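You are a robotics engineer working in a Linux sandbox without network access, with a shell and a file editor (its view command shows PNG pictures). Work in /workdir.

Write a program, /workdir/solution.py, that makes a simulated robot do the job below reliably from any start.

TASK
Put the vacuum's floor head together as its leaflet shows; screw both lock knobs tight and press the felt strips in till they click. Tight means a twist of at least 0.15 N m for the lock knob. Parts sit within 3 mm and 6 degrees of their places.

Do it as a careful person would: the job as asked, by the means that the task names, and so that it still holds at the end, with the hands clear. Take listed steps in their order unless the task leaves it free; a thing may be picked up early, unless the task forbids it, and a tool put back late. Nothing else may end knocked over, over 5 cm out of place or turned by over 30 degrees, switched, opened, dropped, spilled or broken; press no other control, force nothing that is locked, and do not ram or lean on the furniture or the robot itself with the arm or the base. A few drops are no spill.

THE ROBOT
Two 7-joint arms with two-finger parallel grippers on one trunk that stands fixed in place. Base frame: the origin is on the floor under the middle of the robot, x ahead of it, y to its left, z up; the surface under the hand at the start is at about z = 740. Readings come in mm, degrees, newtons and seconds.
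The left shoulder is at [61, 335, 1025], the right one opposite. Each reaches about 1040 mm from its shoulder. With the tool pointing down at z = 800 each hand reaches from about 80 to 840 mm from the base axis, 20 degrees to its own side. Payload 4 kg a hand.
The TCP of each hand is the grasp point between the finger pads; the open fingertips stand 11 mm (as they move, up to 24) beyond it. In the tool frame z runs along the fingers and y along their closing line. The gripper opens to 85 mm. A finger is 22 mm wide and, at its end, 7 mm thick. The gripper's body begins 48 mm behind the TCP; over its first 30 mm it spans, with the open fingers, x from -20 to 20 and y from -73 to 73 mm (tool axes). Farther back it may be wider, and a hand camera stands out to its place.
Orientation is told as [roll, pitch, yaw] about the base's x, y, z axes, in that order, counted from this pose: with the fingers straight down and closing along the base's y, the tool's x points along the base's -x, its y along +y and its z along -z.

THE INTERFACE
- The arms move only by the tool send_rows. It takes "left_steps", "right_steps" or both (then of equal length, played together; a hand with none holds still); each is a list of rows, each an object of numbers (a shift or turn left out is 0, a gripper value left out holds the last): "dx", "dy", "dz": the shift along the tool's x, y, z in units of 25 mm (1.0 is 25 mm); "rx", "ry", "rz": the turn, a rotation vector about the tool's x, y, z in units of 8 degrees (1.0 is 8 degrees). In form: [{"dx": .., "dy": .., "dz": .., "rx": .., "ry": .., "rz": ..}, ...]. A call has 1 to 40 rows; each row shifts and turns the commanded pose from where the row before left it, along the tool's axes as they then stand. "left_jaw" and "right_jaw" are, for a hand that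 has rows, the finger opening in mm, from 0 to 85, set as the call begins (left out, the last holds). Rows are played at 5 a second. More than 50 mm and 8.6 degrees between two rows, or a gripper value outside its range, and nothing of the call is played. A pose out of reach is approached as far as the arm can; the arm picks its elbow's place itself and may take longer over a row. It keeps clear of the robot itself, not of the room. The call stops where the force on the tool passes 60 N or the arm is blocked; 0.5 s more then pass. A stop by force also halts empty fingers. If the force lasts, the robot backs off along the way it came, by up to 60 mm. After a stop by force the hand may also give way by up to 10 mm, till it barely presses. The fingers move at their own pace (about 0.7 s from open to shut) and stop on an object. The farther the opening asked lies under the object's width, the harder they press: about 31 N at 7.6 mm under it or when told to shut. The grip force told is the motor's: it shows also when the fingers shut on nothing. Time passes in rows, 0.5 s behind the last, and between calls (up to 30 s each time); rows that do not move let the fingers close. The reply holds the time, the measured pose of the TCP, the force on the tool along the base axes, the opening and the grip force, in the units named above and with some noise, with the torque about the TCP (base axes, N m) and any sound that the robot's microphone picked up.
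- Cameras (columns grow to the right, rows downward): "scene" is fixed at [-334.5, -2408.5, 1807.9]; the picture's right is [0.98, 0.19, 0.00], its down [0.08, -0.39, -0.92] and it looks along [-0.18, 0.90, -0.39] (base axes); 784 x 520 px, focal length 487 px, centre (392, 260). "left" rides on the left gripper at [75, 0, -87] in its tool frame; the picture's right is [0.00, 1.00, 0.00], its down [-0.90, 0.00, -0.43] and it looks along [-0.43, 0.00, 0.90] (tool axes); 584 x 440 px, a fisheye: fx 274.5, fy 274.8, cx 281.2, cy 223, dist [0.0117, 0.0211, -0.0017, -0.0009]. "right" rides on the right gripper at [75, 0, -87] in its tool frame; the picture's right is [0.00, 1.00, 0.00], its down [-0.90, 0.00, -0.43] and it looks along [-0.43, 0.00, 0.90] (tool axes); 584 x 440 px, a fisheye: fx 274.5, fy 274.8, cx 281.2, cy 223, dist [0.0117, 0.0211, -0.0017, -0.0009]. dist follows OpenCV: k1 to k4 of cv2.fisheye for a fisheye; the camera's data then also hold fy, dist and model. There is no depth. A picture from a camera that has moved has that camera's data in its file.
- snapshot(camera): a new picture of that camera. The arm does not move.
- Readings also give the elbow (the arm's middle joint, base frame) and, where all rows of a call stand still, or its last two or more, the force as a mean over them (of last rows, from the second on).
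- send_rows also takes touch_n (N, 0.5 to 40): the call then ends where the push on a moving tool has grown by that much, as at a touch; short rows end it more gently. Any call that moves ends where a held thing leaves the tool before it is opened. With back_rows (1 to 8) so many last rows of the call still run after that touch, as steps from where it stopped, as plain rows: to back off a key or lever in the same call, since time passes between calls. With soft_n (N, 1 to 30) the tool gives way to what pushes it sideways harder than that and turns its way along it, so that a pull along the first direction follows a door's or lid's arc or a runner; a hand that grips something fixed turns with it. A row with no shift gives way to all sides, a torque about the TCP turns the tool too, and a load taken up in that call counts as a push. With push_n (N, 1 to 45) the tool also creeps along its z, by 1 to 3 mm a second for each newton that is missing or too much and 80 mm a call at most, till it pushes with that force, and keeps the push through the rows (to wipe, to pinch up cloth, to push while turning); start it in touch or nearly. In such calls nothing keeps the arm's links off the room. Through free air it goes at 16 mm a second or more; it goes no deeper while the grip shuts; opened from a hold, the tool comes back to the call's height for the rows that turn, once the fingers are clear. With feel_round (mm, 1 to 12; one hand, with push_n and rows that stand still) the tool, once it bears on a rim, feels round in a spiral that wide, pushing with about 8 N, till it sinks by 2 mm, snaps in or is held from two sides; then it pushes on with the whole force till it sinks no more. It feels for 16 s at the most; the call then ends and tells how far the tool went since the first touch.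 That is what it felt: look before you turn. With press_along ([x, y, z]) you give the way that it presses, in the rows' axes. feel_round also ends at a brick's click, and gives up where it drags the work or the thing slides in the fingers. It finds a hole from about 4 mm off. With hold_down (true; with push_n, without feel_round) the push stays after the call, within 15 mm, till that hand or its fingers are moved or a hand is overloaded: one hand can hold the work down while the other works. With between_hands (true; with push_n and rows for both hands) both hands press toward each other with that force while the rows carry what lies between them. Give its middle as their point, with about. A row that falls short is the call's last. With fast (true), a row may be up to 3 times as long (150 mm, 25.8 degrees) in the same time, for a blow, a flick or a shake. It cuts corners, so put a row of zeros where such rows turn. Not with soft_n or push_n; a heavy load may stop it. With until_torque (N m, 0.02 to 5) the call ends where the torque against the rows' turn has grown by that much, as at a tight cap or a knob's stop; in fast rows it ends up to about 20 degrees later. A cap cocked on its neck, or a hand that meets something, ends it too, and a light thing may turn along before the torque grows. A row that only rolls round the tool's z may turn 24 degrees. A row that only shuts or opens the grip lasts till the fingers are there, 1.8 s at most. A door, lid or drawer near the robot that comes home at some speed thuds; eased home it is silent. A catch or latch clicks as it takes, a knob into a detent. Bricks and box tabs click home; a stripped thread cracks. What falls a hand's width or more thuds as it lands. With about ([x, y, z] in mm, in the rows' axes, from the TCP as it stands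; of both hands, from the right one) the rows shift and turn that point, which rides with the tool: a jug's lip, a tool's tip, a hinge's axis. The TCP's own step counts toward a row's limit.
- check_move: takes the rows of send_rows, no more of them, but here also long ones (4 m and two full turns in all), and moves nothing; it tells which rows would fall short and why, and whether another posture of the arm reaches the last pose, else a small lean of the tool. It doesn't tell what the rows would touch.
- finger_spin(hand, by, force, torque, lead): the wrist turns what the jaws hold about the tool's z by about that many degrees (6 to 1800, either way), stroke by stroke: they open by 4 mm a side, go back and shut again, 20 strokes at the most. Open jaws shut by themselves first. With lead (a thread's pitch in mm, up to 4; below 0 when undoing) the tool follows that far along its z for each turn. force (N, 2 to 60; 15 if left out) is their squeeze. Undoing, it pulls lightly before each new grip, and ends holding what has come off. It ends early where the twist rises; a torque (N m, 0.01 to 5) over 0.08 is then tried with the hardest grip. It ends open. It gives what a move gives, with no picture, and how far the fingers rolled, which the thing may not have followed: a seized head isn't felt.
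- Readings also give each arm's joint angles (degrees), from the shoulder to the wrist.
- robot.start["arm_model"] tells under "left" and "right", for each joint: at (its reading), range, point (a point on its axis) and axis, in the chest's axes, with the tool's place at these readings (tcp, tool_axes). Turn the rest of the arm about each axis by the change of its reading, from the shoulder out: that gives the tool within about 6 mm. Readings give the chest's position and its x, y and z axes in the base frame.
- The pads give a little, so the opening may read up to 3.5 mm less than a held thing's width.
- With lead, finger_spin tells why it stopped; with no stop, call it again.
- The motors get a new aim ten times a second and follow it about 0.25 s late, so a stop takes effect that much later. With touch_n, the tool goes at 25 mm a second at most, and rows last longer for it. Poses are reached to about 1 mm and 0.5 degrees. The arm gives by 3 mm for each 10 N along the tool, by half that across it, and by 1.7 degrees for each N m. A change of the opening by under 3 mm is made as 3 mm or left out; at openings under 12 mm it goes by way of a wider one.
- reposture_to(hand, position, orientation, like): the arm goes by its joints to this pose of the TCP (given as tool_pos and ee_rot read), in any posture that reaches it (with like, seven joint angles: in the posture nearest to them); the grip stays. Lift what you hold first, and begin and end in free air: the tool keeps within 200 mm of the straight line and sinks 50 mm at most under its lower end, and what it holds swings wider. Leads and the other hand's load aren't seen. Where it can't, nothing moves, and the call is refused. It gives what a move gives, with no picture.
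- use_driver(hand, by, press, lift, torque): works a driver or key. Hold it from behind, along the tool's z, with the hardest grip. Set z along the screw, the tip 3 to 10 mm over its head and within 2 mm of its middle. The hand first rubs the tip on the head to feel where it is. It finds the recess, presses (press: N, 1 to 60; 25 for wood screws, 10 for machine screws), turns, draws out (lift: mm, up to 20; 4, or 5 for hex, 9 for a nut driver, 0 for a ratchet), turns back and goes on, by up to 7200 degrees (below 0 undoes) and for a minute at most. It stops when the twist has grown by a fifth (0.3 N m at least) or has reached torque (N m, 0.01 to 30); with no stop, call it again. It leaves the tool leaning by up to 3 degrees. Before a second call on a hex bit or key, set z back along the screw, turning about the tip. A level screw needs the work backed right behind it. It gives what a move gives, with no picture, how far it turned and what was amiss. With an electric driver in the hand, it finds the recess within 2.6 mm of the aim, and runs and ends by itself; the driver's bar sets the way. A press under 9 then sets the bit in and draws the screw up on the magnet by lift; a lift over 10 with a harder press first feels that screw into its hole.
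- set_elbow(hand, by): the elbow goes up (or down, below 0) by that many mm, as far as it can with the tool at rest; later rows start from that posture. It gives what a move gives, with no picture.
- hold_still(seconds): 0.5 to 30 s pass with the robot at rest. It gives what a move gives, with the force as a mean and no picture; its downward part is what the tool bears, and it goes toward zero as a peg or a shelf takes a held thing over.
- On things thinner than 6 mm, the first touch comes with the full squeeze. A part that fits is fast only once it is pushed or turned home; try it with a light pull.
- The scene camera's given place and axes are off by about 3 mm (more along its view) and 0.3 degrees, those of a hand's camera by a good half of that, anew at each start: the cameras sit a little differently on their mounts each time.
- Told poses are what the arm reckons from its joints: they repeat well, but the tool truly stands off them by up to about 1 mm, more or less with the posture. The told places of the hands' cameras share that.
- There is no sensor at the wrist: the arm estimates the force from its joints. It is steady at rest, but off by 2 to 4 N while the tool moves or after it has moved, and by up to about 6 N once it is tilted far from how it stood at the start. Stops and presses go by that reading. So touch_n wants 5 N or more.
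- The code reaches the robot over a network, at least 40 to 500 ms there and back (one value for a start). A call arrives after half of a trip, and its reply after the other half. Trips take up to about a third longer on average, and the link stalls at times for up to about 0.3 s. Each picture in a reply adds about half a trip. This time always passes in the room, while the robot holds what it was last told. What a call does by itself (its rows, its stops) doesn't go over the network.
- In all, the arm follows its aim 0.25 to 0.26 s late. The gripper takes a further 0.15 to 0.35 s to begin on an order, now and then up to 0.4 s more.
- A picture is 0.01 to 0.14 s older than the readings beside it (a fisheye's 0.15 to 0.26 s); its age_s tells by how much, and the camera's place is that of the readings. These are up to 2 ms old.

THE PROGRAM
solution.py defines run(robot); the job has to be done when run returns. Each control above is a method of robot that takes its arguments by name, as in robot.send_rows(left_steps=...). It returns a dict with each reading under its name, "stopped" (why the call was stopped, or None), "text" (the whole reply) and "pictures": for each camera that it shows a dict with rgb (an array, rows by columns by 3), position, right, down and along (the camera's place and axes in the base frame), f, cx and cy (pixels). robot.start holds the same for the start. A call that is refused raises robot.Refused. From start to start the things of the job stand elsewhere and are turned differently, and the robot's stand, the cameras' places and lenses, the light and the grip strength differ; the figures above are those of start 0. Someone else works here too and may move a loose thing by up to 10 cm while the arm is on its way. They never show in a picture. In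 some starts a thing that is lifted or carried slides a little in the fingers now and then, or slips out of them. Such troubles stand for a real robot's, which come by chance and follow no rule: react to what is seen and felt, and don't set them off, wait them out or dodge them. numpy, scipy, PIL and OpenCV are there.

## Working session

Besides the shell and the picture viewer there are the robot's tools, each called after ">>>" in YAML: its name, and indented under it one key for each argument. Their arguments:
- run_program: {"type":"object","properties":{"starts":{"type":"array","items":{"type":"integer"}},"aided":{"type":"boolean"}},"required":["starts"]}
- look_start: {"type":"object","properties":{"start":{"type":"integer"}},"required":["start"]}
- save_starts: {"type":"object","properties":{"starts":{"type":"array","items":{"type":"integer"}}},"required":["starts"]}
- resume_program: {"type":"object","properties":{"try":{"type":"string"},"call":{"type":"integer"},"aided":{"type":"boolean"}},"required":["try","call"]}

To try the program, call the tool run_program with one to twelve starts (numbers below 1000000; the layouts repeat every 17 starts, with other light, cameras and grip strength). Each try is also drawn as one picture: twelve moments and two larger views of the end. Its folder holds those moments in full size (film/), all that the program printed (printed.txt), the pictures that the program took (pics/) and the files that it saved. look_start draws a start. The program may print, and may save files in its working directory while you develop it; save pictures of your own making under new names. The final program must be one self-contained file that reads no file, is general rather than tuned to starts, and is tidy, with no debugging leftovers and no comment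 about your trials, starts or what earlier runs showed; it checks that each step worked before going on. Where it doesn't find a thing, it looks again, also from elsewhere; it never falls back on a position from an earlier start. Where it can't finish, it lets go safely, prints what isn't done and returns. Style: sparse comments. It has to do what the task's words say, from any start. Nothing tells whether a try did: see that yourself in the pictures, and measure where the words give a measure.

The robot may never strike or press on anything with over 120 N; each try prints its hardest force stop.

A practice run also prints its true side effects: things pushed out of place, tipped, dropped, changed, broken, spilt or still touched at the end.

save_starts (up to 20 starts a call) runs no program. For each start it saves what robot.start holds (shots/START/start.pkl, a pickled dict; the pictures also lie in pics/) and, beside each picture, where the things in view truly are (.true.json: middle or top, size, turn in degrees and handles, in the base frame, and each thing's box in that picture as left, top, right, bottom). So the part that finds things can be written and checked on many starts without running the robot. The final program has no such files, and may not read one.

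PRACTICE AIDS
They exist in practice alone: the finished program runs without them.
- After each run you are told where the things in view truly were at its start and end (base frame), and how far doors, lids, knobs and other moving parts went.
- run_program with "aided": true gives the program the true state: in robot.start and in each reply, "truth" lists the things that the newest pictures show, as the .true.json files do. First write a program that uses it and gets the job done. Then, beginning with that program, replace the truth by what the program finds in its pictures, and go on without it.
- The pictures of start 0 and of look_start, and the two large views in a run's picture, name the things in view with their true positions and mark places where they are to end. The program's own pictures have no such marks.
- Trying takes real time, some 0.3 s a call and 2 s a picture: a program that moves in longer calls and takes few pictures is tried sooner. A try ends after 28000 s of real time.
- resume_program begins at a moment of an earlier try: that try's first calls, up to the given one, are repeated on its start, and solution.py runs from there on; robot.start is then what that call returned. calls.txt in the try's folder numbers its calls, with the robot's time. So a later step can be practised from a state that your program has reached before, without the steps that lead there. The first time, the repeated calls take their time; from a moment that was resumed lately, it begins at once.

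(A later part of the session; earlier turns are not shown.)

```bash
cd /workdir/dev/src; cat 50_arm.py 60_grips.py 70_job.py
```

```text
# The arms

STILL = {'dx': 0.0}


class Arm:
    def __init__(self, robot, side):
        self.robot, self.side = robot, side
        self.out = 1 if side == 'left' else -1
        start = robot.start
        model = start['arm_model'][side]
        joints = np.array(model['point']) @ np.array(start['chest axes']) + start['chest position']
        self.shoulder = joints[1]
        self.upper, self.fore = norm(joints[3] - joints[1]), norm(joints[5] - joints[3])
        self.hand = norm(np.subtract(model['tcp'], model['point'][5]))
        self.mount, self.offset = np.eye(4), np.zeros(3)
        self.wood = wood_tint(start['pictures'][side]['rgb'])
        self.read(start)
        self.aim, self.lag = self.pose, np.zeros(6)
        self.first_view = self.view(start)

    def read(self, reply):
        self.reply = reply
        roll, pitch, yaw = reply[self.side + '_ee_rot']
        position = reply[self.side + '_tool_pos'] + self.offset
        self.pose = shift(*position) @ turn(Z, yaw) @ turn(Y, pitch) @ turn(X, roll) @ DOWN
        self.gap = reply[self.side + '_finger_gap']
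        self.squeeze = reply[self.side + '_finger_force']
        self.force = np.array(reply[self.side + '_ft_force'], float)
        self.torque = np.array(reply[self.side + '_ft_torque'], float)
        self.last_joint = reply[self.side + '_joint angles'][6]
        return reply

    def wrist(self, tools):
        """Stretch of the arm (1 is straight), bend and roll of the wrist, with the elbow up."""
        line = tools[..., :3, 3] - self.hand * tools[..., :3, 2] - self.shoulder
        length = norm(line, axis=-1, keepdims=True).clip(150, self.upper + self.fore - 0.01)
        way = unit(line)
        up = unit(Z - way * way[..., 2:])
        along = (self.upper ** 2 - self.fore ** 2 + length ** 2) / (2 * length)
        rise = np.sqrt(np.maximum(self.upper ** 2 - along ** 2, 0))
        elbow = along * way + rise * unit(up + 0.2 * self.out * np.cross(up, way))
        forearm = np.einsum('...i,...ij->...j', unit(line - elbow), tools[..., :3, :3])
        return norm(line, axis=-1) / (self.upper + self.fore), angle(forearm, Z), -heading(forearm.T)

    def strain(self, tools):
        """Grows toward the limits of the arm; below 1 the pose is within them."""
        stretch, bend, roll = self.wrist(tools)
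        ahead = tools[..., 0, 3] - self.hand * np.maximum(tools[..., 0, 2], 0)
        return np.max([(stretch - 0.89) / 0.1, (0.52 - stretch) / 0.15, (bend - 92) / 18, (35 - bend) / 22,
                       (abs(roll) - 125) / 38, (270 - ahead) / 130], axis=0).clip(0)

    def eased(self, tool):
        """The pose, leaning toward the shoulder as much as it takes to reach it."""
        axis = unit(np.cross(tool[:3, 3] - self.shoulder, Z))
        for lean in range(0, 40, 3):
            leaning = turned(tool, turn(axis, lean))
            if self.wrist(leaning)[0] < 0.985:
                break
        return leaning

    def send(self, rows, jaw=None, **options):
        if jaw is not None:
            options[self.side + '_jaw'] = float(np.clip(jaw, 0, 85))
        return self.read(self.robot.send_rows(**{self.side + '_steps': rows}, **options))

    def play(self, poses, jaw=None, **options):
        """Runs through the poses, a row each. Returns why it stopped early, if it did."""
        for first in range(0, len(poses), 40):
            chain = [self.aim] + poses[first:first + 40]
            steps = [untwist(inv(a) @ b) / (25, 25, 25, 8, 8, 8) for a, b in zip(chain, chain[1:])]
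            reply = self.send([dict(zip(('dx', 'dy', 'dz', 'rx', 'ry', 'rz'), map(float, s))) for s in steps],
                              jaw, **options)
            self.aim = chain[-1]
            if reply['stopped']:
                way = unit(chain[-1][:3, 3] - chain[0][:3, 3])
                self.aim = shift(*way * (way @ (self.pose - self.aim)[:3, 3])) @ self.aim
            miss = untwist(inv(self.aim) @ self.pose)
            if norm(miss[:3]) > 4 or norm(miss[3:]) > 2.5 or 'measured one' in (reply['stopped'] or ''):
                self.aim = self.pose
            if reply['stopped']:
                return reply['stopped']
        return None

    @staticmethod
    def between(a, b, step):
        """Poses along the straight line from a to b."""
        offset, rotation = b[:3, 3] - a[:3, 3], untwist(b @ inv(a))[3:]
        n = int(np.ceil(max(norm(offset) / step, norm(rotation) / 8, 1e-3)))
        return [shift(*offset * k / n) @ turned(a, turn(rotation, k / n)) for k in range(1, n + 1)]

    def move(self, goal, step=20, jaw=None, **options):
        return self.play(self.between(self.aim, goal, step), jaw, **options)

    def route(self, a, b, step):
        """Poses from a to b, rolling the way round that the last joint allows."""
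        (yaw_a, lean_a), (yaw_b, lean_b) = yaw_and_lean(a), yaw_and_lean(b)
        roll = self.wrist(a)[2]
        roll += 360 * round((self.out * self.last_joint - roll) / 360)

        def poses(by):
            n = int(np.ceil(max(norm(b[:3, 3] - a[:3, 3]) / step, np.hypot(by, norm(lean_b - lean_a)) / 7.5, 1)))
            return [tool_pose(a[:3, 3] + (b - a)[:3, 3] * t, yaw_a + by * t, lean_a + (lean_b - lean_a) * t)
                    for t in np.arange(1, n + 1) / n]

        def final_roll(path):
            return abs(np.unwrap([roll] + [self.wrist(p)[2] for p in path], period=360)[-1])

        return min((poses(wrap(yaw_b - yaw_a) + k) for k in (0, -360, 360)), key=final_roll)

    def travel(self, goal, height, jaw=None, step=35):
        """Up to the height, across and down to the goal."""
        over = [self.eased(shift(z=max(0, height - p[2, 3])) @ p) for p in (self.aim, goal)]
        if norm((goal - self.aim)[:2, 3]) < 3 and norm(untwist(inv(goal) @ self.aim)[3:]) < 3:
            path = self.between(self.aim, goal, 20)
        else:
            path = (self.between(self.aim, over[0], 25) + self.route(*over, step) + self.between(over[1], goal, 20))
        stopped = self.play(path + [goal], jaw)
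        miss = untwist(inv(goal) @ self.pose)
        if not stopped and (norm(miss[:3]) > 4 or norm(miss[3:]) > 2.5):
            self.reposture(over[1])
            stopped = self.move(goal)
            miss = untwist(inv(goal) @ self.pose)
        if stopped or norm(miss[:3]) > 4 or norm(miss[3:]) > 2.5:
            raise Trouble(f'the {self.side} hand did not get there: {stopped or "out of reach"}')
        self.lag = np.zeros(6)

    def reposture(self, goal):
        roll, pitch, yaw = Rotation.from_matrix((goal @ DOWN)[:3, :3]).as_euler('xyz', degrees=True)
        try:
            self.read(self.robot.reposture_to(hand=self.side, position=(goal[:3, 3] - self.offset).tolist(),
                                              orientation=[float(roll), float(pitch), float(yaw)]))
        except self.robot.Refused as refusal:
            raise Trouble(f'the {self.side} hand cannot get there: {refusal}') from None
        self.aim = self.pose

    def jaws(self, opening):
        self.send([STILL] * 5, opening)

    def view(self, reply):
        picture = reply['pictures'][self.side]
        return View(dict(picture, position=picture['position'] + self.offset), self.pose, self.gap, self.mount, self.wood)

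    def look(self):
        return self.view(self.robot.snapshot(camera=self.side))

    def close_in(self, poses, **options):
        """Goes through the poses one by one, making up at each for the miss at the last."""
        for pose in poses:
            stopped = self.move(pose @ twist(self.lag), 8, **options)
            if stopped:
                return stopped
            self.lag += 0.7 * untwist(inv(self.pose) @ pose)
        return None

    def viewpoint(self, target, roll, distance, slant=20, lean=(0, 0)):
        """A pose from which the camera sees the target, with about this roll of the wrist."""
        eye = (inv(self.first_view.tool) @ self.first_view.told)[:3, 3]
        spot = eye + distance * np.array([-np.sin(np.radians(slant)), 0, np.cos(np.radians(slant))])
        outward = target - self.shoulder
        tool = tool_pose(target, heading(outward) + 180 - roll) @ turn(X, lean[0]) @ turn(Y, lean[1])
        axis = unit(np.cross(outward, Z))
        poses = [turned(tool, turn(axis, extra)) @ shift(*-spot) for extra in (0, 5, -5, 10, -10, 16, -16, 22, 28, 35)]
        return next((p for p in poses if self.strain(p) < 0.9), min(poses, key=self.strain))


# Grips

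Grip = namedtuple('Grip', 'axis width point depth cost')
GRIPS = {
    THROAT: [Grip(Y, 37.8, (10, 0, 22), 5, 0), Grip(Z, 34.8, (12, 0, 17.4), 5, 0.5)],
    MOTOR: [Grip(X, 25.4, (0, 0, 11), 3, 0), Grip(Z, 19.6, (0, 0, 10), 4, 0.5)],
    BLOCK: [Grip(X, 22, (0, s * 2.5, 31), 3.5, 0) for s in (-1, 1)] + [
        Grip(X, 22, (0, 0, 21), 3, 0.2), Grip(Y, 12, (0, 0, 21), 5, 0.2)],
    IDLER: [Grip(Y, 5.8, (0, 0, 0), -5, 0), Grip(X, 23.5, (0, 0, 0), 3, 0.5)],
    BRUSH: [Grip(X, 34, (0, 0, 0), 7, 0)],
    WHEEL: [Grip(Y, 13.8, (0, 0, 0), -8, 0), Grip(X, 47.6, (0, 0, 0), 4, 0.5)],
    ROLLER: [Grip(Y, 19.8, (0, 0, 0), -4.5, 0), Grip(X, 19.6, (0, 0, 0), 4, 0.5)],
    PLATE: [Grip(X, 7.6, (17, 0, 9), 4, 0)],
    KNOB: [Grip(X, 25.4, (0, 0, 6.5), 4, 0)],
    FELT: [Grip(X, 11.7, (0, 0, 6), 2.4, 0), Grip(Y, 59.7, (0, 0, 4.7), 3, 0.5), Grip(Z, 9.5, (0, 0, 4.7), 3, 0.5)],
}
Hold = namedtuple('Hold', 'tool width cost')
Plan = namedtuple('Plan', 'arm hold opening pick target')


@lru_cache(maxsize=None)
def holds(shape):
    """The ways to hold a shape: poses of the tool in the shape's frame."""
    found = []
    for grip, lean, short in itertools.product(
            GRIPS[shape], [0, 5, -5, 10, -10, 16, -16, 23, -23] + list(range(30, 331, 15)), (0, 1.5, 3.5, 6)):
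        along = apply(turn(grip.axis, lean), X if grip.axis is Z else -Z)
        tip = tip_depth(grip.width)
        tool = frame(np.c_[np.cross(grip.axis, along), grip.axis, along], grip.point + (grip.depth - short - tip) * along)
        skin = apply(inv(tool), shape.skin)
        pressed = ((abs(skin[:, 0]) < 11) & (skin[:, 2] < tip) & (abs(shape.normals @ grip.axis) > 0.85)
                   & (abs(abs(skin[:, 1]) - grip.width / 2) < (5 if shape is BRUSH else 1.5)))
        area = shape.areas[pressed].sum() / 2
        if area > 25 and gripper(round(grip.width + 3)).distance(apply(inv(tool), shape.surface)).min() > 0.8:
            found += [Hold(tool @ turn(Z, flip), grip.width, grip.cost + 0.12 * short + 20 / area) for flip in (0, 180)]
    return found


def variants(shape, pose):
    """The poses in which a shape looks the same as in this one, and a small cost for each."""
    spins = range(0, 360, 15) if shape in SPIN_AXIS else [0]
    options = [(pose @ twin @ turn(SPIN_AXIS.get(shape, Z), spin), (k > 0) + (spin > 0))
               for k, twin in enumerate(twins(shape)[:1 if shape in (KNOB, MOTOR) else 2]) for spin in spins]
    return np.array([p for p, _ in options]), np.array([c for _, c in options]) * (0.6 if SPIN_AXIS.get(shape) is Y else 0)


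def tilt(tools):
    return angle(tools[..., :3, 2], -Z)


def clearance(tool, gap, bodies):
    """How near the hand comes to any of the bodies, in mm, up to 10."""
    hand, least = gripper(round(gap)), 10
    for shape, pose in bodies:
        relative = inv(tool) @ pose
        if hand.distance(apply(relative, [shape.middle]))[0] < shape.radius + least:
            points = apply(relative, shape.surface)
            points = points[((points > hand.lo - least) & (points < hand.hi + least)).all(1)]
            least = min(least, shape.distance(apply(inv(relative), hand.corners)).min(),
                        hand.distance(points).min(initial=10))
    return least


def crowding(room):
    return np.inf if room < 0.6 else 1.5 / room


def best_plan(arms, body, targets, target_costs, others, steepest, skews=(0,)):
    """The best way to take a thing and set it down at one of the targets, or None."""
    shape = body.shape
    sources, source_costs = variants(shape, body.pose)

    def ranked(arm, tools, costs):
        strain, steep = arm.strain(tools), tilt(tools)
        costs = np.where((strain < 1) & (steep < steepest), costs + 1.5 * strain ** 2 + (steep / 30) ** 2, np.inf)
        return [(costs[k], tools[k], k) for k in np.argsort(costs)[:6] if costs[k] < np.inf]

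    options = []
    for hold in holds(shape):
        tip = shift(z=tip_depth(hold.width) - 5)
        picks = np.concatenate([sources @ hold.tool @ tip @ turn(X, skew) @ inv(tip) for skew in skews])
        pick_costs = np.concatenate([source_costs + (skew / 12) ** 2 for skew in skews])
        if tilt(picks).min() < steepest and tilt(targets @ hold.tool).min() < steepest:
            for arm in arms:
                ends = ranked(arm, picks, pick_costs), ranked(arm, targets @ hold.tool, target_costs)
                if all(ends):
                    options.append((hold.cost + ends[0][0][0] + ends[1][0][0], arm, hold, *ends))
    best, least = None, np.inf
    for bound, arm, hold, picks, places in sorted(options, key=lambda option: option[0])[:150]:
        if bound + 0.6 > least:
            break
        pick_cost, opening, pick = min(
            ((cost + crowding(min(clearance(tool, hold.width + extra, others),
                                  clearance(tool, hold.width + extra, [body]) + 1)), hold.width + extra, tool)
             for cost, tool, _ in picks[:3] for extra in (6, 10, 16, 24) if hold.width + extra < 85),
            key=lambda entry: entry[0])
        if hold.cost + pick_cost + places[0][0] < least:
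            place_cost, k = min((cost + crowding(clearance(tool, hold.width + 4, others)), k) for cost, tool, k in places)
            if hold.cost + pick_cost + place_cost < least:
                best, least = Plan(arm, hold, opening, pick, targets[k]), hold.cost + pick_cost + place_cost
    return best, least


# The job

Step = namedtuple('Step', 'name shape seats entry')
STEPS = [
    Step('suction throat', THROAT, [shift(33, 0, 4)], 7),
    Step('brush motor', MOTOR, [shift(25, -62, 16.5)], 7),
    Step('bearing block', BLOCK, [shift(-18, y, 4) for y in (-110, 110)], 13),
    Step('idler gear', IDLER, [shift(6.5, -94, 26.5)], 7),
    Step('brush roll', BRUSH, [shift(-18, 0, 26.5)], 17),
    Step('rear wheel', WHEEL, [shift(90, y, 34.8) for y in (-38, 38)], 6),
    Step('front roller', ROLLER, [shift(-50, y, 36.6) for y in (-70, 70)], 7),
    Step('sole plate', PLATE, [shift(0, 0, 40)], 15),
    Step('lock knob', KNOB, [shift(48, y, 43) for y in (-100, 100)], 12),
    Step('felt strip', FELT, [shift(17, y, 43) for y in (-58, 58)], 3),
]
CRADLES = {IDLER: [shift(-117, -330, 18)], BRUSH: [shift(118, -278, 22)], PLATE: [shift(25, 278, 12)],
           WHEEL: [shift(-37, y, 25) for y in (-195, -260)], ROLLER: [shift(-117, y, 18) for y in (-195, -260)]}
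CLEAR_HEIGHT = 72


class Part:
    def __init__(self, step):
        self.step, self.shape, self.name = step, step.shape, step.name
        self.pose = None
        self.seat = None


def credible(shape, found):
    return found.edges > 0.42 and found.colour > 0.2 and found.edges + 0.5 * found.colour > 0.72


class Job:
    def __init__(self, robot):
        self.robot = robot
        self.arms = [Arm(robot, 'left'), Arm(robot, 'right')]
        self.parts = [Part(step) for step in STEPS for _ in step.seats]
        self.shell = self.board = self.working = None

    # What is where

    def body(self, part):
        return Body(part.shape, part.pose if part.seat is None else self.shell @ part.seat)

    def things(self, *but):
        return [Body(SHELL, self.shell)] + [
            self.body(part) for part in self.parts if part.pose is not None and part not in but]

    def obstacles(self, *but):
        return self.things(*but) + [Body(shape, self.board) for shape in (BOARD, TABLE, LEAFLET)]

    def floor(self, points):
        """The height of what a thing would rest on there."""
        height = self.board[2, 3] + TABLE.hi[2]
        slabs = [(self.board, solid.lo, solid.hi) for solid in BOARD.solids[:2]] + [(self.shell, (-64, -125), (64, 125, 4))]
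        if any(part.shape is PLATE and part.seat is not None for part in self.parts):
            slabs.append((self.shell, (-64, -125), (64, 125, 43)))
        for pose, lo, hi in slabs:
            local = apply(inv(pose), points)[..., :2]
            height = np.where(((local > lo[:2]) & (local < hi[:2])).all(-1), pose[2, 3] + hi[2], height)
        return height

    # Looking

    def use(self, arm):
        """Gives the work to this arm and takes the other one out of its way."""
        if self.working is not arm:
            for other in self.arms:
                if other is not arm:
                    self.park(other)
            self.working = arm
        return arm

    def park(self, arm):
        arm.travel(tool_pose((380, arm.out * 430, 1020), 90 * arm.out), self.height(arm) + 60)

    def height(self, arm):
        return self.shell[2, 3] + CLEAR_HEIGHT + 30

    def view_of(self, arm, target, roll, distance, slant=20, lean=(0, 0)):
        goal = self.use(arm).viewpoint(target, roll, distance, slant, lean)
        goal = shift(z=max(0, self.height(arm) - 15 - goal[2, 3])) @ goal
        arm.travel(goal, self.height(arm), jaw=85)
        return arm.look()

    def nearest_arm(self, place):
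        return min(self.arms, key=lambda arm: abs(norm((place - arm.shoulder)[:2]) - 480) - 60 * (arm is self.working))

    def find_shell(self):
        views = [arm.first_view for arm in self.arms]
        for arm, x in itertools.product(self.arms, (400, 600, 0)):
            grid = np.dstack([*np.mgrid[250:900:8, -450:450:8], np.full((82, 113), 780)])
            for place in spots(SHELL, views, [], grid, 2):
                evidence = Evidence(SHELL, place, views, [], reach=80)
                poses = np.array([shift(*place[:2], 751) @ turn(Z, yaw) for yaw in range(0, 360, 10)])
                pose = evidence.sift(poses[evidence.match(poses)[0].argmax()], (25, 25, 1, 0.1, 0.1, 8), rounds=10)
                found = finding(evidence, pose, (4, 4, 2, 0.1, 0.1, 2))
                if found.colour > 0.75:
                    self.shell = self.board = level(found.pose)
                    return
            if x:
                arm.travel(arm.viewpoint(np.array([x, arm.out * 120, 750]), -arm.out * 90, 380, 10), 1000)
                views.append(arm.look())
        raise Trouble('the shell was not found')

    def calibrate(self, arm):
        """Measures how the hand's camera sits, and makes both arms agree on where the shell is."""
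        sweep = ((140, (0, 0)), (90, (18, 0)), (30, (0, -20)), (-30, (0, 18)), (-90, (18, 0)), (-140, (-15, -15)))
        views = [self.view_of(arm, apply(self.shell, (10, 0, 27)), arm.out * roll, 215, 15, lean) for roll, lean in sweep]
        shell, arm.mount, support = max((calibrate(views, self.shell @ shift(*nudge)) for nudge in (
            (0, 0, 0), (2, 2, 0), (-2, -2, 0))), key=lambda result: result[2])
        if support < 0.4:
            raise Trouble(f'the {arm.side} camera could not be calibrated')
        if arm is self.arms[0]:
            self.shell = self.board = level(shell)
        arm.offset = (self.shell - shell)[:3, 3]
        arm.aim, arm.pose = shift(*arm.offset) @ arm.aim, shift(*arm.offset) @ arm.pose
        for view in views:
            view.told = shift(*arm.offset) @ view.told
            view.set_mount(arm.mount)
        note('calibrated', arm.side, untwist(arm.mount), arm.offset, support)
        return views

    def sweep(self, arm):
        stops = ((-90, 60, -135), (-90, 300, -135), (110, 300, -135), (110, 300, 0), (-90, 300, 0), (-90, 60, 0))
        return [self.view_of(arm, apply(self.board, (x, arm.out * y, 0)), arm.out * roll, 280, 8) for x, y, roll in stops]

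    def find(self, parts, views):
        """Looks in the pictures for these parts, whose places are not known."""
        for part in parts:
            for cradle in CRADLES.get(part.shape, []):
                pose = self.board @ cradle
                if part.pose is None and not self.taken(part, pose):
                    evidence = self.evidence(part, pose, best_views(pose[:3, 3], views, 3))
                    found = refine(evidence, pose)
                    note('cradle', part.name, found[1:], apart(part.shape, found.pose, pose))
                    if credible(part.shape, found):
                        part.pose = found.pose
        grid = apply(self.board, np.dstack([*np.mgrid[-215:260:4, -500:500:4], np.zeros((119, 250))]))
        grid[..., 2] = self.floor(grid) + 6
        for shape in dict.fromkeys(part.shape for part in parts if part.pose is None):
            missing = [part for part in parts if part.shape is shape and part.pose is None]
            for place in spots(shape, views, self.things(), grid, len(missing) + 4):
                near = best_views(place, views, 3)
                if missing and near and not self.taken(missing[0], shift(*place - shape.middle)):
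                    found = search(shape, place, near, self.things(), self.board, self.floor)
                    note('search', missing[0].name, place, found[1:], apply(found.pose, shape.middle), angle(found.pose[:3, 2], Z))
                    if credible(shape, found) and not self.taken(missing[0], found.pose):
                        missing.pop(0).pose = found.pose

    def taken(self, part, pose):
        """Does another part lie where this one would be?"""
        middle = apply(pose, [part.shape.middle])
        return any(shape.distance(apply(inv(other), middle))[0] < 3 or (
            shape is part.shape and apart(shape, other, pose)[0] < 10) for shape, other in self.things(part)[1:])

    def evidence(self, part, pose, views):
        return Evidence(part.shape, apply(pose, part.shape.middle), views, self.things(part), self.board)

    def survey(self):
        self.find_shell()
        views = []
        for arm in self.arms:
            views += self.calibrate(arm) + self.sweep(arm)
        self.find(self.survey_order(self.parts), views)
```

```bash
cd /workdir/dev; cat build.py ds.py e_log.py t_survey.py e6.py both.sh
```

```text
import sys, glob
parts=sorted(glob.glob('/workdir/dev/src/[0-9]*.py'))
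txt=''.join(open(p).read() for p in parts).rstrip()+'\n'
open('/workdir/dev/sol.py','w').write(txt)
for extra in sys.argv[1:]: txt+='\n\n'+open(extra).read()
open('/workdir/solution.py','w').write(txt)
import pickle, glob, sys, time
import numpy as np, cv2
np.set_printoptions(precision=2, suppress=True, linewidth=200)
import sol
from sol import *
RUNS = ['008_start1'] + ['009_start%d' % s for s in (19, 20, 23, 25, 27, 30, 31, 33)]
def load(run, mounts=None):
    shots = pickle.load(open(f'/workdir/runs/{run}/shots.pkl', 'rb'))
    views = []
    for s in shots:
        v = View(s['pic'], s['tool'], s['gap'], (mounts or {}).get(s['side'], np.eye(4)), s['wood'])
        v.tag, v.side, v.truth = s['tag'], s['side'], s['truth']
        views.append(v)
    return views
def shell_truth(views):
    for v in views:
        for t in v.truth:
            if 'shell' in t['name']: return shift(t['centre'][0] - 41, t['centre'][1], 751)
def draw(view, bodies, scale=2, crop=None, others=(), colour=(0, 255, 0)):
    im = cv2.resize(view.rgb, None, fx=scale, fy=scale, interpolation=cv2.INTER_CUBIC)
    pts = []
    for b in bodies:
        uv = view.edges(b, [o for o in list(bodies) + list(others) if o is not b])[1]
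        pts.append(uv)
        for u in uv: cv2.circle(im, tuple(np.round(((u + .5) * scale - .5) * 16).astype(int)), 12, colour, -1, cv2.LINE_AA, 4)
    if crop is not None:
        c = view.project(apply(bodies[0].pose, bodies[0].shape.middle)) * scale
        im = cv2.getRectSubPix(im, (crop * scale, crop * scale), (float(c[0]), float(c[1])))
    return im
def tile(ims, cols, path):
    h, w = max(i.shape[0] for i in ims), max(i.shape[1] for i in ims)
    out = np.zeros((h * -(-len(ims) // cols), w * cols, 3), np.uint8)
    for k, i in enumerate(ims): out[k // cols * h:k // cols * h + i.shape[0], k % cols * w:k % cols * w + i.shape[1]] = i
    cv2.imwrite(path, out[..., ::-1])
MOUNTS = pickle.load(open('/workdir/dev/mounts.pkl', 'rb'))
def ortho(view, x0, x1, y0, y1, z, px=2, T=np.eye(4)):
    xs, ys = np.arange(x1, x0, -1 / px), np.arange(y1, y0, -1 / px)
    P = apply(T, np.dstack([*np.meshgrid(xs, ys, indexing='ij'), np.full((len(xs), len(ys)), z)]))
    uv = view.project(P)
    return lookup(view.rgb, uv), lookup(view.open, uv)
SHAPES = {'bearing block': BLOCK, 'front roller': ROLLER, 'rear wheel': WHEEL, 'brush motor': MOTOR, 'idler gear': IDLER, 'brush roll': BRUSH,
          'suction throat': THROAT, 'sole plate': PLATE, 'lock knob': KNOB, 'felt strip': FELT, 'floor head shell': SHELL}
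def truth_body(t):
    s = SHAPES[t['name']]
    P = shift(*t['centre']) @ turn(Z, t['yaw'] + 90)
    if s is SHELL: return Body(s, P @ shift(-41, 0, -27))
    if s is PLATE: return Body(s, P @ shift(-27, 0, -6))
    if s in (ROLLER, WHEEL, IDLER, BRUSH): return Body(s, P)
    P = P @ shift(*-s.middle)
    if not t['tilt']: P[2, 3] = t['foot_top_z'][0]
    return Body(s, P)
_LOG = open('log.txt', 'w')
def note(*a):
    np.set_printoptions(precision=2, suppress=True, linewidth=200)
    def f(x):
        if isinstance(x, (float, np.floating)): return '%.2f' % x
        if isinstance(x, tuple): return '(' + ' '.join(f(y) for y in x) + ')'
        return str(x)
    print(*map(f, a), file=_LOG, flush=True)
from ds import *
def note(*a):
    def f(x):
        if isinstance(x, (float, np.floating)): return '%.2f' % x
        if isinstance(x, tuple): return '(' + ' '.join(f(y) for y in x) + ')'
        return str(x)
    LOG.append(' '.join(map(f,a)))
sol.note=note
class R: pass
for run in sys.argv[1:]:
    LOG=[]
    vs=load(run,MOUNTS[run]); T=shell_truth(vs); n=int(run.split('start')[1])%17
    R.start=pickle.load(open(f'/workdir/shots/{n}/start.pkl','rb'))
    job=Job(R); t0=time.time(); job.find_shell(); print(run,'shell',untwist(inv(T)@job.shell),'%.1fs'%(time.time()-t0))
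    job.shell=job.board=T@shift(z=.5)
    vs=[v for v in vs if v.tag in('cal','survey')]
    t0=time.time(); order=sorted(job.parts,key=lambda p:[PLATE,BRUSH,WHEEL,ROLLER,IDLER,THROAT,KNOB,FELT,MOTOR,BLOCK].index(p.shape))
    job.find(order,vs); print('  %.1fs'%(time.time()-t0),sum('search' in l for l in LOG),'searches')
    truth={(t['name'],tuple(t['centre'])):t for v in vs for t in v.truth}.values()
    for t in truth:
        if t['name'] not in SHAPES or 'shell' in t['name']: continue
        tb=truth_body(t); ps=[p for p in job.parts if p.shape is tb.shape and p.pose is not None]
        d=min([(*apart(tb.shape,p.pose,tb.pose),angle(p.pose[:3,2],Z)) for p in ps],default=(999,0,0))
        loose=tb.shape not in CRADLES
        if d[0]>3 or (abs(d[2]-t['tilt'])>7 if loose and t['tilt'] else d[1]>5):
            print('  BAD',t['name'],t['centre'],t['tilt'],np.round(d,1)); print('\n'.join('      '+l for l in LOG if t['name'] in l))
    open(f'/tmp/log_{run}','w').write('\n'.join(LOG))
import pickle
def run(robot):
    shots = []
    arms = {s: Arm(robot, s) for s in ('left', 'right')}
    truth = robot.start['truth']
    def snap(arm, tag):
        v = arm.look(); r = arm.reply; s = arm.shot
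        shots.append(dict(pic=s['pictures'][arm.side], tool=v.tool, gap=v.gap, side=arm.side, wood=arm.wood, tag=tag, truth=s['truth'], joints=r[arm.side + '_joint angles'], elbow=r[arm.side + '_elbow']))
        print(tag, arm.side, np.round(arm.wrist(arm.pose), 2), r[arm.side + '_joint angles'], r['t'])
    c = np.array([t for t in truth if 'shell' in t['name']][0]['centre']) - (41, 0, 0)
    known = {}
    for side, arm in arms.items():
        other = arms['right' if side == 'left' else 'left']
        other.travel(tool_pose((380, other.out * 430, 1020), 90 * other.out), 1000)
        def see(tag, *a, **k):
            try:
                arm.travel(arm.viewpoint(*a, **k), 850); snap(arm, tag)
                for t in arm.shot['truth']: known[(t['name'], tuple(t['centre']))] = t
            except Trouble as e: print('TROUBLE', e)
        for roll, lean in ((140, (0, 0)), (90, (18, 0)), (30, (0, -20)), (-30, (0, 18)), (-90, (18, 0)), (-140, (-15, -15))):
            see('cal', c + (10, 0, 0), arm.out * roll, 215, 15, lean)
        for dx, dy, roll in ((-100, 60, -135), (-100, 300, -135), (100, 300, -135), (100, 300, 0), (-100, 300, 0), (-100, 60, 0)):
            see('survey', c + (dx, arm.out * dy, -25), arm.out * roll, 300, 8)
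        for (name, p), t in list(known.items()):
            if name in ('bearing block', 'brush motor', 'suction throat', 'lock knob', 'felt strip') and (p[1] > 0) == (side == 'left'):
                for roll in (-120, 0, 120):
                    see(name, np.array(p), roll, 180, 22)
    pickle.dump(shots, open('shots.pkl', 'wb'))
export OMP_NUM_THREADS=1 OPENBLAS_NUM_THREADS=1
(python3 $1 008_start1 009_start19 009_start20 009_start23 009_start25 > /tmp/o1 & python3 $1 009_start27 009_start30 009_start31 009_start33 >/tmp/o2; wait); cat /tmp/o1 /tmp/o2
```

```bash
cd /workdir; ls runs start0/pics pics | head -60; head -50 starts.txt; ls runs/006* | head; cat dev/e4.py | head -120
```

```text
pics:
l1.png
l2.png
l3.png
m.png
m2.png
m3.png
m_a.png
m_b.png
m_c.png

runs:
002_start0
003_start0
004_start0
005_start7
006_start7
007_start1
008_start1
009_start19
009_start20
009_start23
009_start25
009_start27
009_start30
009_start31
009_start33

start0/pics:
000_left.json
000_left.png
000_right.json
000_right.png
000_scene.json
000_scene.png
START 0 [447.8, 104.1, 1076.8] [0.0, 0.0, 0.1] [465.9, -280.3, 1043.4] [0.0, -0.1, 0.0] [0.0, 0.1, 1024.7]
    bearing block     [319.0, -46.0, 766.0] [12.0, 22.0, 35.0] 61.0 0 [749.0, 784.0] 
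    bearing block     [322.0, 8.0, 766.0] [12.0, 22.0, 35.0] -64.0 0 [749.0, 784.0] 
    brush motor       [464.0, -321.0, 754.0] [55.0, 26.0, 20.0] -49.0 15 [736.0, 771.0] 
    brush roll        [567.0, -168.0, 773.0] [234.0, 34.0, 34.0] -90.0 10 [753.0, 793.0] 
    felt strip        [283.0, 323.0, 752.0] [60.0, 12.0, 10.0] -33.0 16 [740.0, 765.0] 
    felt strip        [362.0, 484.0, 754.0] [60.0, 12.0, 10.0] -18.0 0 [749.0, 758.0] 
    floor head shell  [490.0, 110.0, 778.0] [250.0, 210.0, 54.0] -90.0 0 [751.0, 805.0] 
    front roller      [332.0, -150.0, 769.0] [30.0, 20.0, 20.0] -90.0 15 [757.0, 781.0] 
    front roller      [332.0, -85.0, 769.0] [30.0, 20.0, 20.0] -90.0 15 [757.0, 781.0] 
    idler gear        [332.0, -220.0, 769.0] [15.0, 24.0, 24.0] -90.0 15 [754.0, 784.0] 
    lock knob         [280.0, -162.0, 748.0] [26.0, 26.0, 12.0] 38.0 21 [736.0, 761.0] 
    lock knob         [476.0, -133.0, 755.0] [26.0, 26.0, 12.0] 81.0 0 [749.0, 761.0] 
    rear wheel        [412.0, -150.0, 776.0] [25.0, 48.0, 48.0] -90.0 9 [748.0, 804.0] 
    rear wheel        [412.0, -85.0, 776.0] [25.0, 48.0, 48.0] -90.0 9 [748.0, 804.0] 
    sole plate        [501.0, 388.0, 769.0] [250.0, 182.0, 13.0] -90.0 0 [763.0, 776.0] 
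    suction throat    [349.0, -281.0, 766.0] [38.0, 48.0, 35.0] 47.0 0 [749.0, 784.0] 
START 1 [518.0, 163.7, 1007.6] [0.0, 0.0, 0.1] [427.0, -171.9, 1064.5] [0.0, -0.1, 0.1] [-0.1, -0.1, 1024.7]
    bearing block     [401.0, 91.0, 746.0] [12.0, 22.0, 35.0] -168.0 90 [740.0, 752.0] 
    bearing block     [457.0, -32.0, 766.0] [12.0, 22.0, 35.0] 121.0 0 [749.0, 784.0] 
    brush motor       [458.0, -322.0, 759.0] [55.0, 26.0, 20.0] 15.0 0 [749.0, 769.0] 
    brush roll        [717.0, -218.0, 773.0] [234.0, 34.0, 34.0] -90.0 10 [753.0, 793.0] 
    felt strip        [429.0, 363.0, 751.0] [60.0, 12.0, 10.0] -144.0 14 [740.0, 763.0] 
    felt strip        [464.0, 184.0, 754.0] [60.0, 12.0, 10.0] -109.0 0 [749.0, 758.0] 
    floor head shell  [640.0, 60.0, 778.0] [250.0, 210.0, 54.0] -90.0 0 [751.0, 805.0] 
    front roller      [482.0, -200.0, 769.0] [30.0, 20.0, 20.0] -90.0 15 [757.0, 781.0] 
    front roller      [482.0, -135.0, 769.0] [30.0, 20.0, 20.0] -90.0 15 [757.0, 781.0] 
    idler gear        [482.0, -270.0, 769.0] [15.0, 24.0, 24.0] -90.0 15 [754.0, 784.0] 
    lock knob         [449.0, 17.0, 755.0] [26.0, 26.0, 12.0] -64.0 0 [749.0, 761.0] 
    lock knob         [630.0, -238.0, 755.0] [26.0, 26.0, 12.0] -53.0 0 [749.0, 761.0] 
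    rear wheel        [562.0, -200.0, 776.0] [25.0, 48.0, 48.0] -90.0 9 [748.0, 804.0] 
    rear wheel        [562.0, -135.0, 776.0] [25.0, 48.0, 48.0] -90.0 9 [748.0, 804.0] 
    sole plate        [651.0, 338.0, 769.0] [250.0, 182.0, 13.0] -90.0 0 [763.0, 776.0] 
    suction throat    [795.0, -277.0, 762.0] [38.0, 48.0, 35.0] 5.0 16 [740.0, 784.0] 
START 2 [507.7, 194.5, 1028.9] [0.0, -0.1, 0.0] [487.3, -240.3, 1034.4] [-0.1, -0.1, 0.0] [0.0, -0.1, 1024.8]
    bearing block     [358.0, 71.0, 746.0] [12.0, 22.0, 35.0] 117.0 90 [740.0, 752.0] 
    bearing block     [376.0, 170.0, 757.0] [12.0, 22.0, 35.0] 38.0 0 [740.0, 775.0] 
    brush motor       [598.0, -308.0, 759.0] [55.0, 26.0, 20.0] -168.0 0 [749.0, 769.0] 
    brush roll        [667.0, -218.0, 773.0] [234.0, 34.0, 34.0] -90.0 10 [753.0, 793.0] 
    felt strip        [416.0, 277.0, 754.0] [60.0, 12.0, 10.0] 71.0 0 [749.0, 758.0] 
    felt strip        [674.0, 260.0, 754.0] [60.0, 12.0, 10.0] -99.0 0 [749.0, 758.0] 
    floor head shell  [590.0, 60.0, 778.0] [250.0, 210.0, 54.0] -90.0 0 [751.0, 805.0] 
    front roller      [432.0, -200.0, 769.0] [30.0, 20.0, 20.0] -90.0 15 [757.0, 781.0] 
    front roller      [432.0, -135.0, 769.0] [30.0, 20.0, 20.0] -90.0 15 [757.0, 781.0] 
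    idler gear        [432.0, -270.0, 769.0] [15.0, 24.0, 24.0] -90.0 15 [754.0, 784.0] 
    lock knob         [396.0, -90.0, 755.0] [26.0, 26.0, 12.0] -104.0 0 [749.0, 761.0] 
    lock knob         [416.0, -37.0, 755.0] [26.0, 26.0, 12.0] -40.0 0 [749.0, 761.0] 
    rear wheel        [512.0, -200.0, 776.0] [25.0, 48.0, 48.0] -90.0 9 [748.0, 804.0] 
    rear wheel        [512.0, -135.0, 776.0] [25.0, 48.0, 48.0] -90.0 9 [748.0, 804.0] 
    sole plate        [601.0, 338.0, 769.0] [250.0, 182.0, 13.0] -90.0 0 [763.0, 776.0] 
calls.txt
film
film.png
pics
printed.txt
s000_suction_throat.png
s001_suction_throat.png
s002_suction_throat.png
s003_brush_motor.png
s004_brush_motor.png
def run(robot):
    b = Bot(robot)
    cur = {'left': 0, 'right': 0}
    def turn(h, yaw):
        p, R = b.pose(h)
        while abs(yaw - cur[h]) > 120:
            cur[h] += 120 * np.sign(yaw - cur[h]); b.move(h, [p[0], p[1], max(p[2], 880)], ori(cur[h]))
        cur[h] = yaw
    def look(h, t, yaw, d, tag, pitch=0):
        turn(h, yaw); R = ori(yaw, pitch)
        al = R @ np.array([-0.43, 0, 0.903])
        p = np.array(t, float) - al * d - R @ CAMP
        b.move(h, p, R); b.send(h, [{'dx': 0}] * 2); b.snap(h, tag)
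    b.move('left', [400, 450, 1080], ori(0))
    for yaw, pitch in ((-40, 0), (-130, 0), (-220, 0), (-290, 0), (-180, 25), (-90, -20), (0, -20)):
        for tag, t in (('motor', [521, -330, 765]), ('throat', [578, -319, 766]), ('wheel', [512, -200, 776]), ('small', [432, -235, 769]), ('block', [412, -94, 766]), ('knob', [579, -226, 765]), ('rollR', [667, -290, 773]), ('rollL', [667, -140, 773])):
            if yaw == 0 and tag in ('motor', 'throat', 'rollR'): continue
            look('right', t, yaw, 165 if pitch <= 0 else 180, tag, pitch)
    turn('right', -90)
    b.move('right', [470, 40, 900], ori(-90))
    b.move('right', [440, 40, 800], ori(-90))
    for g in (85, 60, 40, 20, 0):
        b.send('right', [{'dx': 0}] * 3, g)
        b.move('right', [440, 40, 782], ori(-90))
        b.send('right', [{'dz': .04}] * 30, touch_n=6); r = b.send('right', [{'dx': 0}] * 3)
        print('touch', g, r['right_tool_pos'], r['right_ft_force'], r['right_finger_gap'])
        b.move('right', [440, 40, 795], ori(-90))
    b.move('right', [450, -60, 960], ori(-90)); b.move('right', [450, -60, 960], ori(0))
    for yaw in (40, 130, 220, 300):
        for t in ([580, 260], [580, 410], [650, 338], [443, 445]):
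            look('left', t + [768], yaw, 165, 'pl')
    b.move('left', [500, 300, 1000], ori(220)); b.move('left', [500, 300, 1000], ori(120)); 
    b.move('left', [500, 250, 950], ori(0, 0, -55))
    for yaw in (0, -90):
        b.move('right', [450, -20, 930], ori(yaw))
        for g in (85, 48, 22):
            b.send('right', [{'dx': 0}] * 4, g); b.snap('left', 'grip'); b.shots[-1]['other'] = b.pose('right'); b.shots[-1]['ogap'] = g
    b.save()
```

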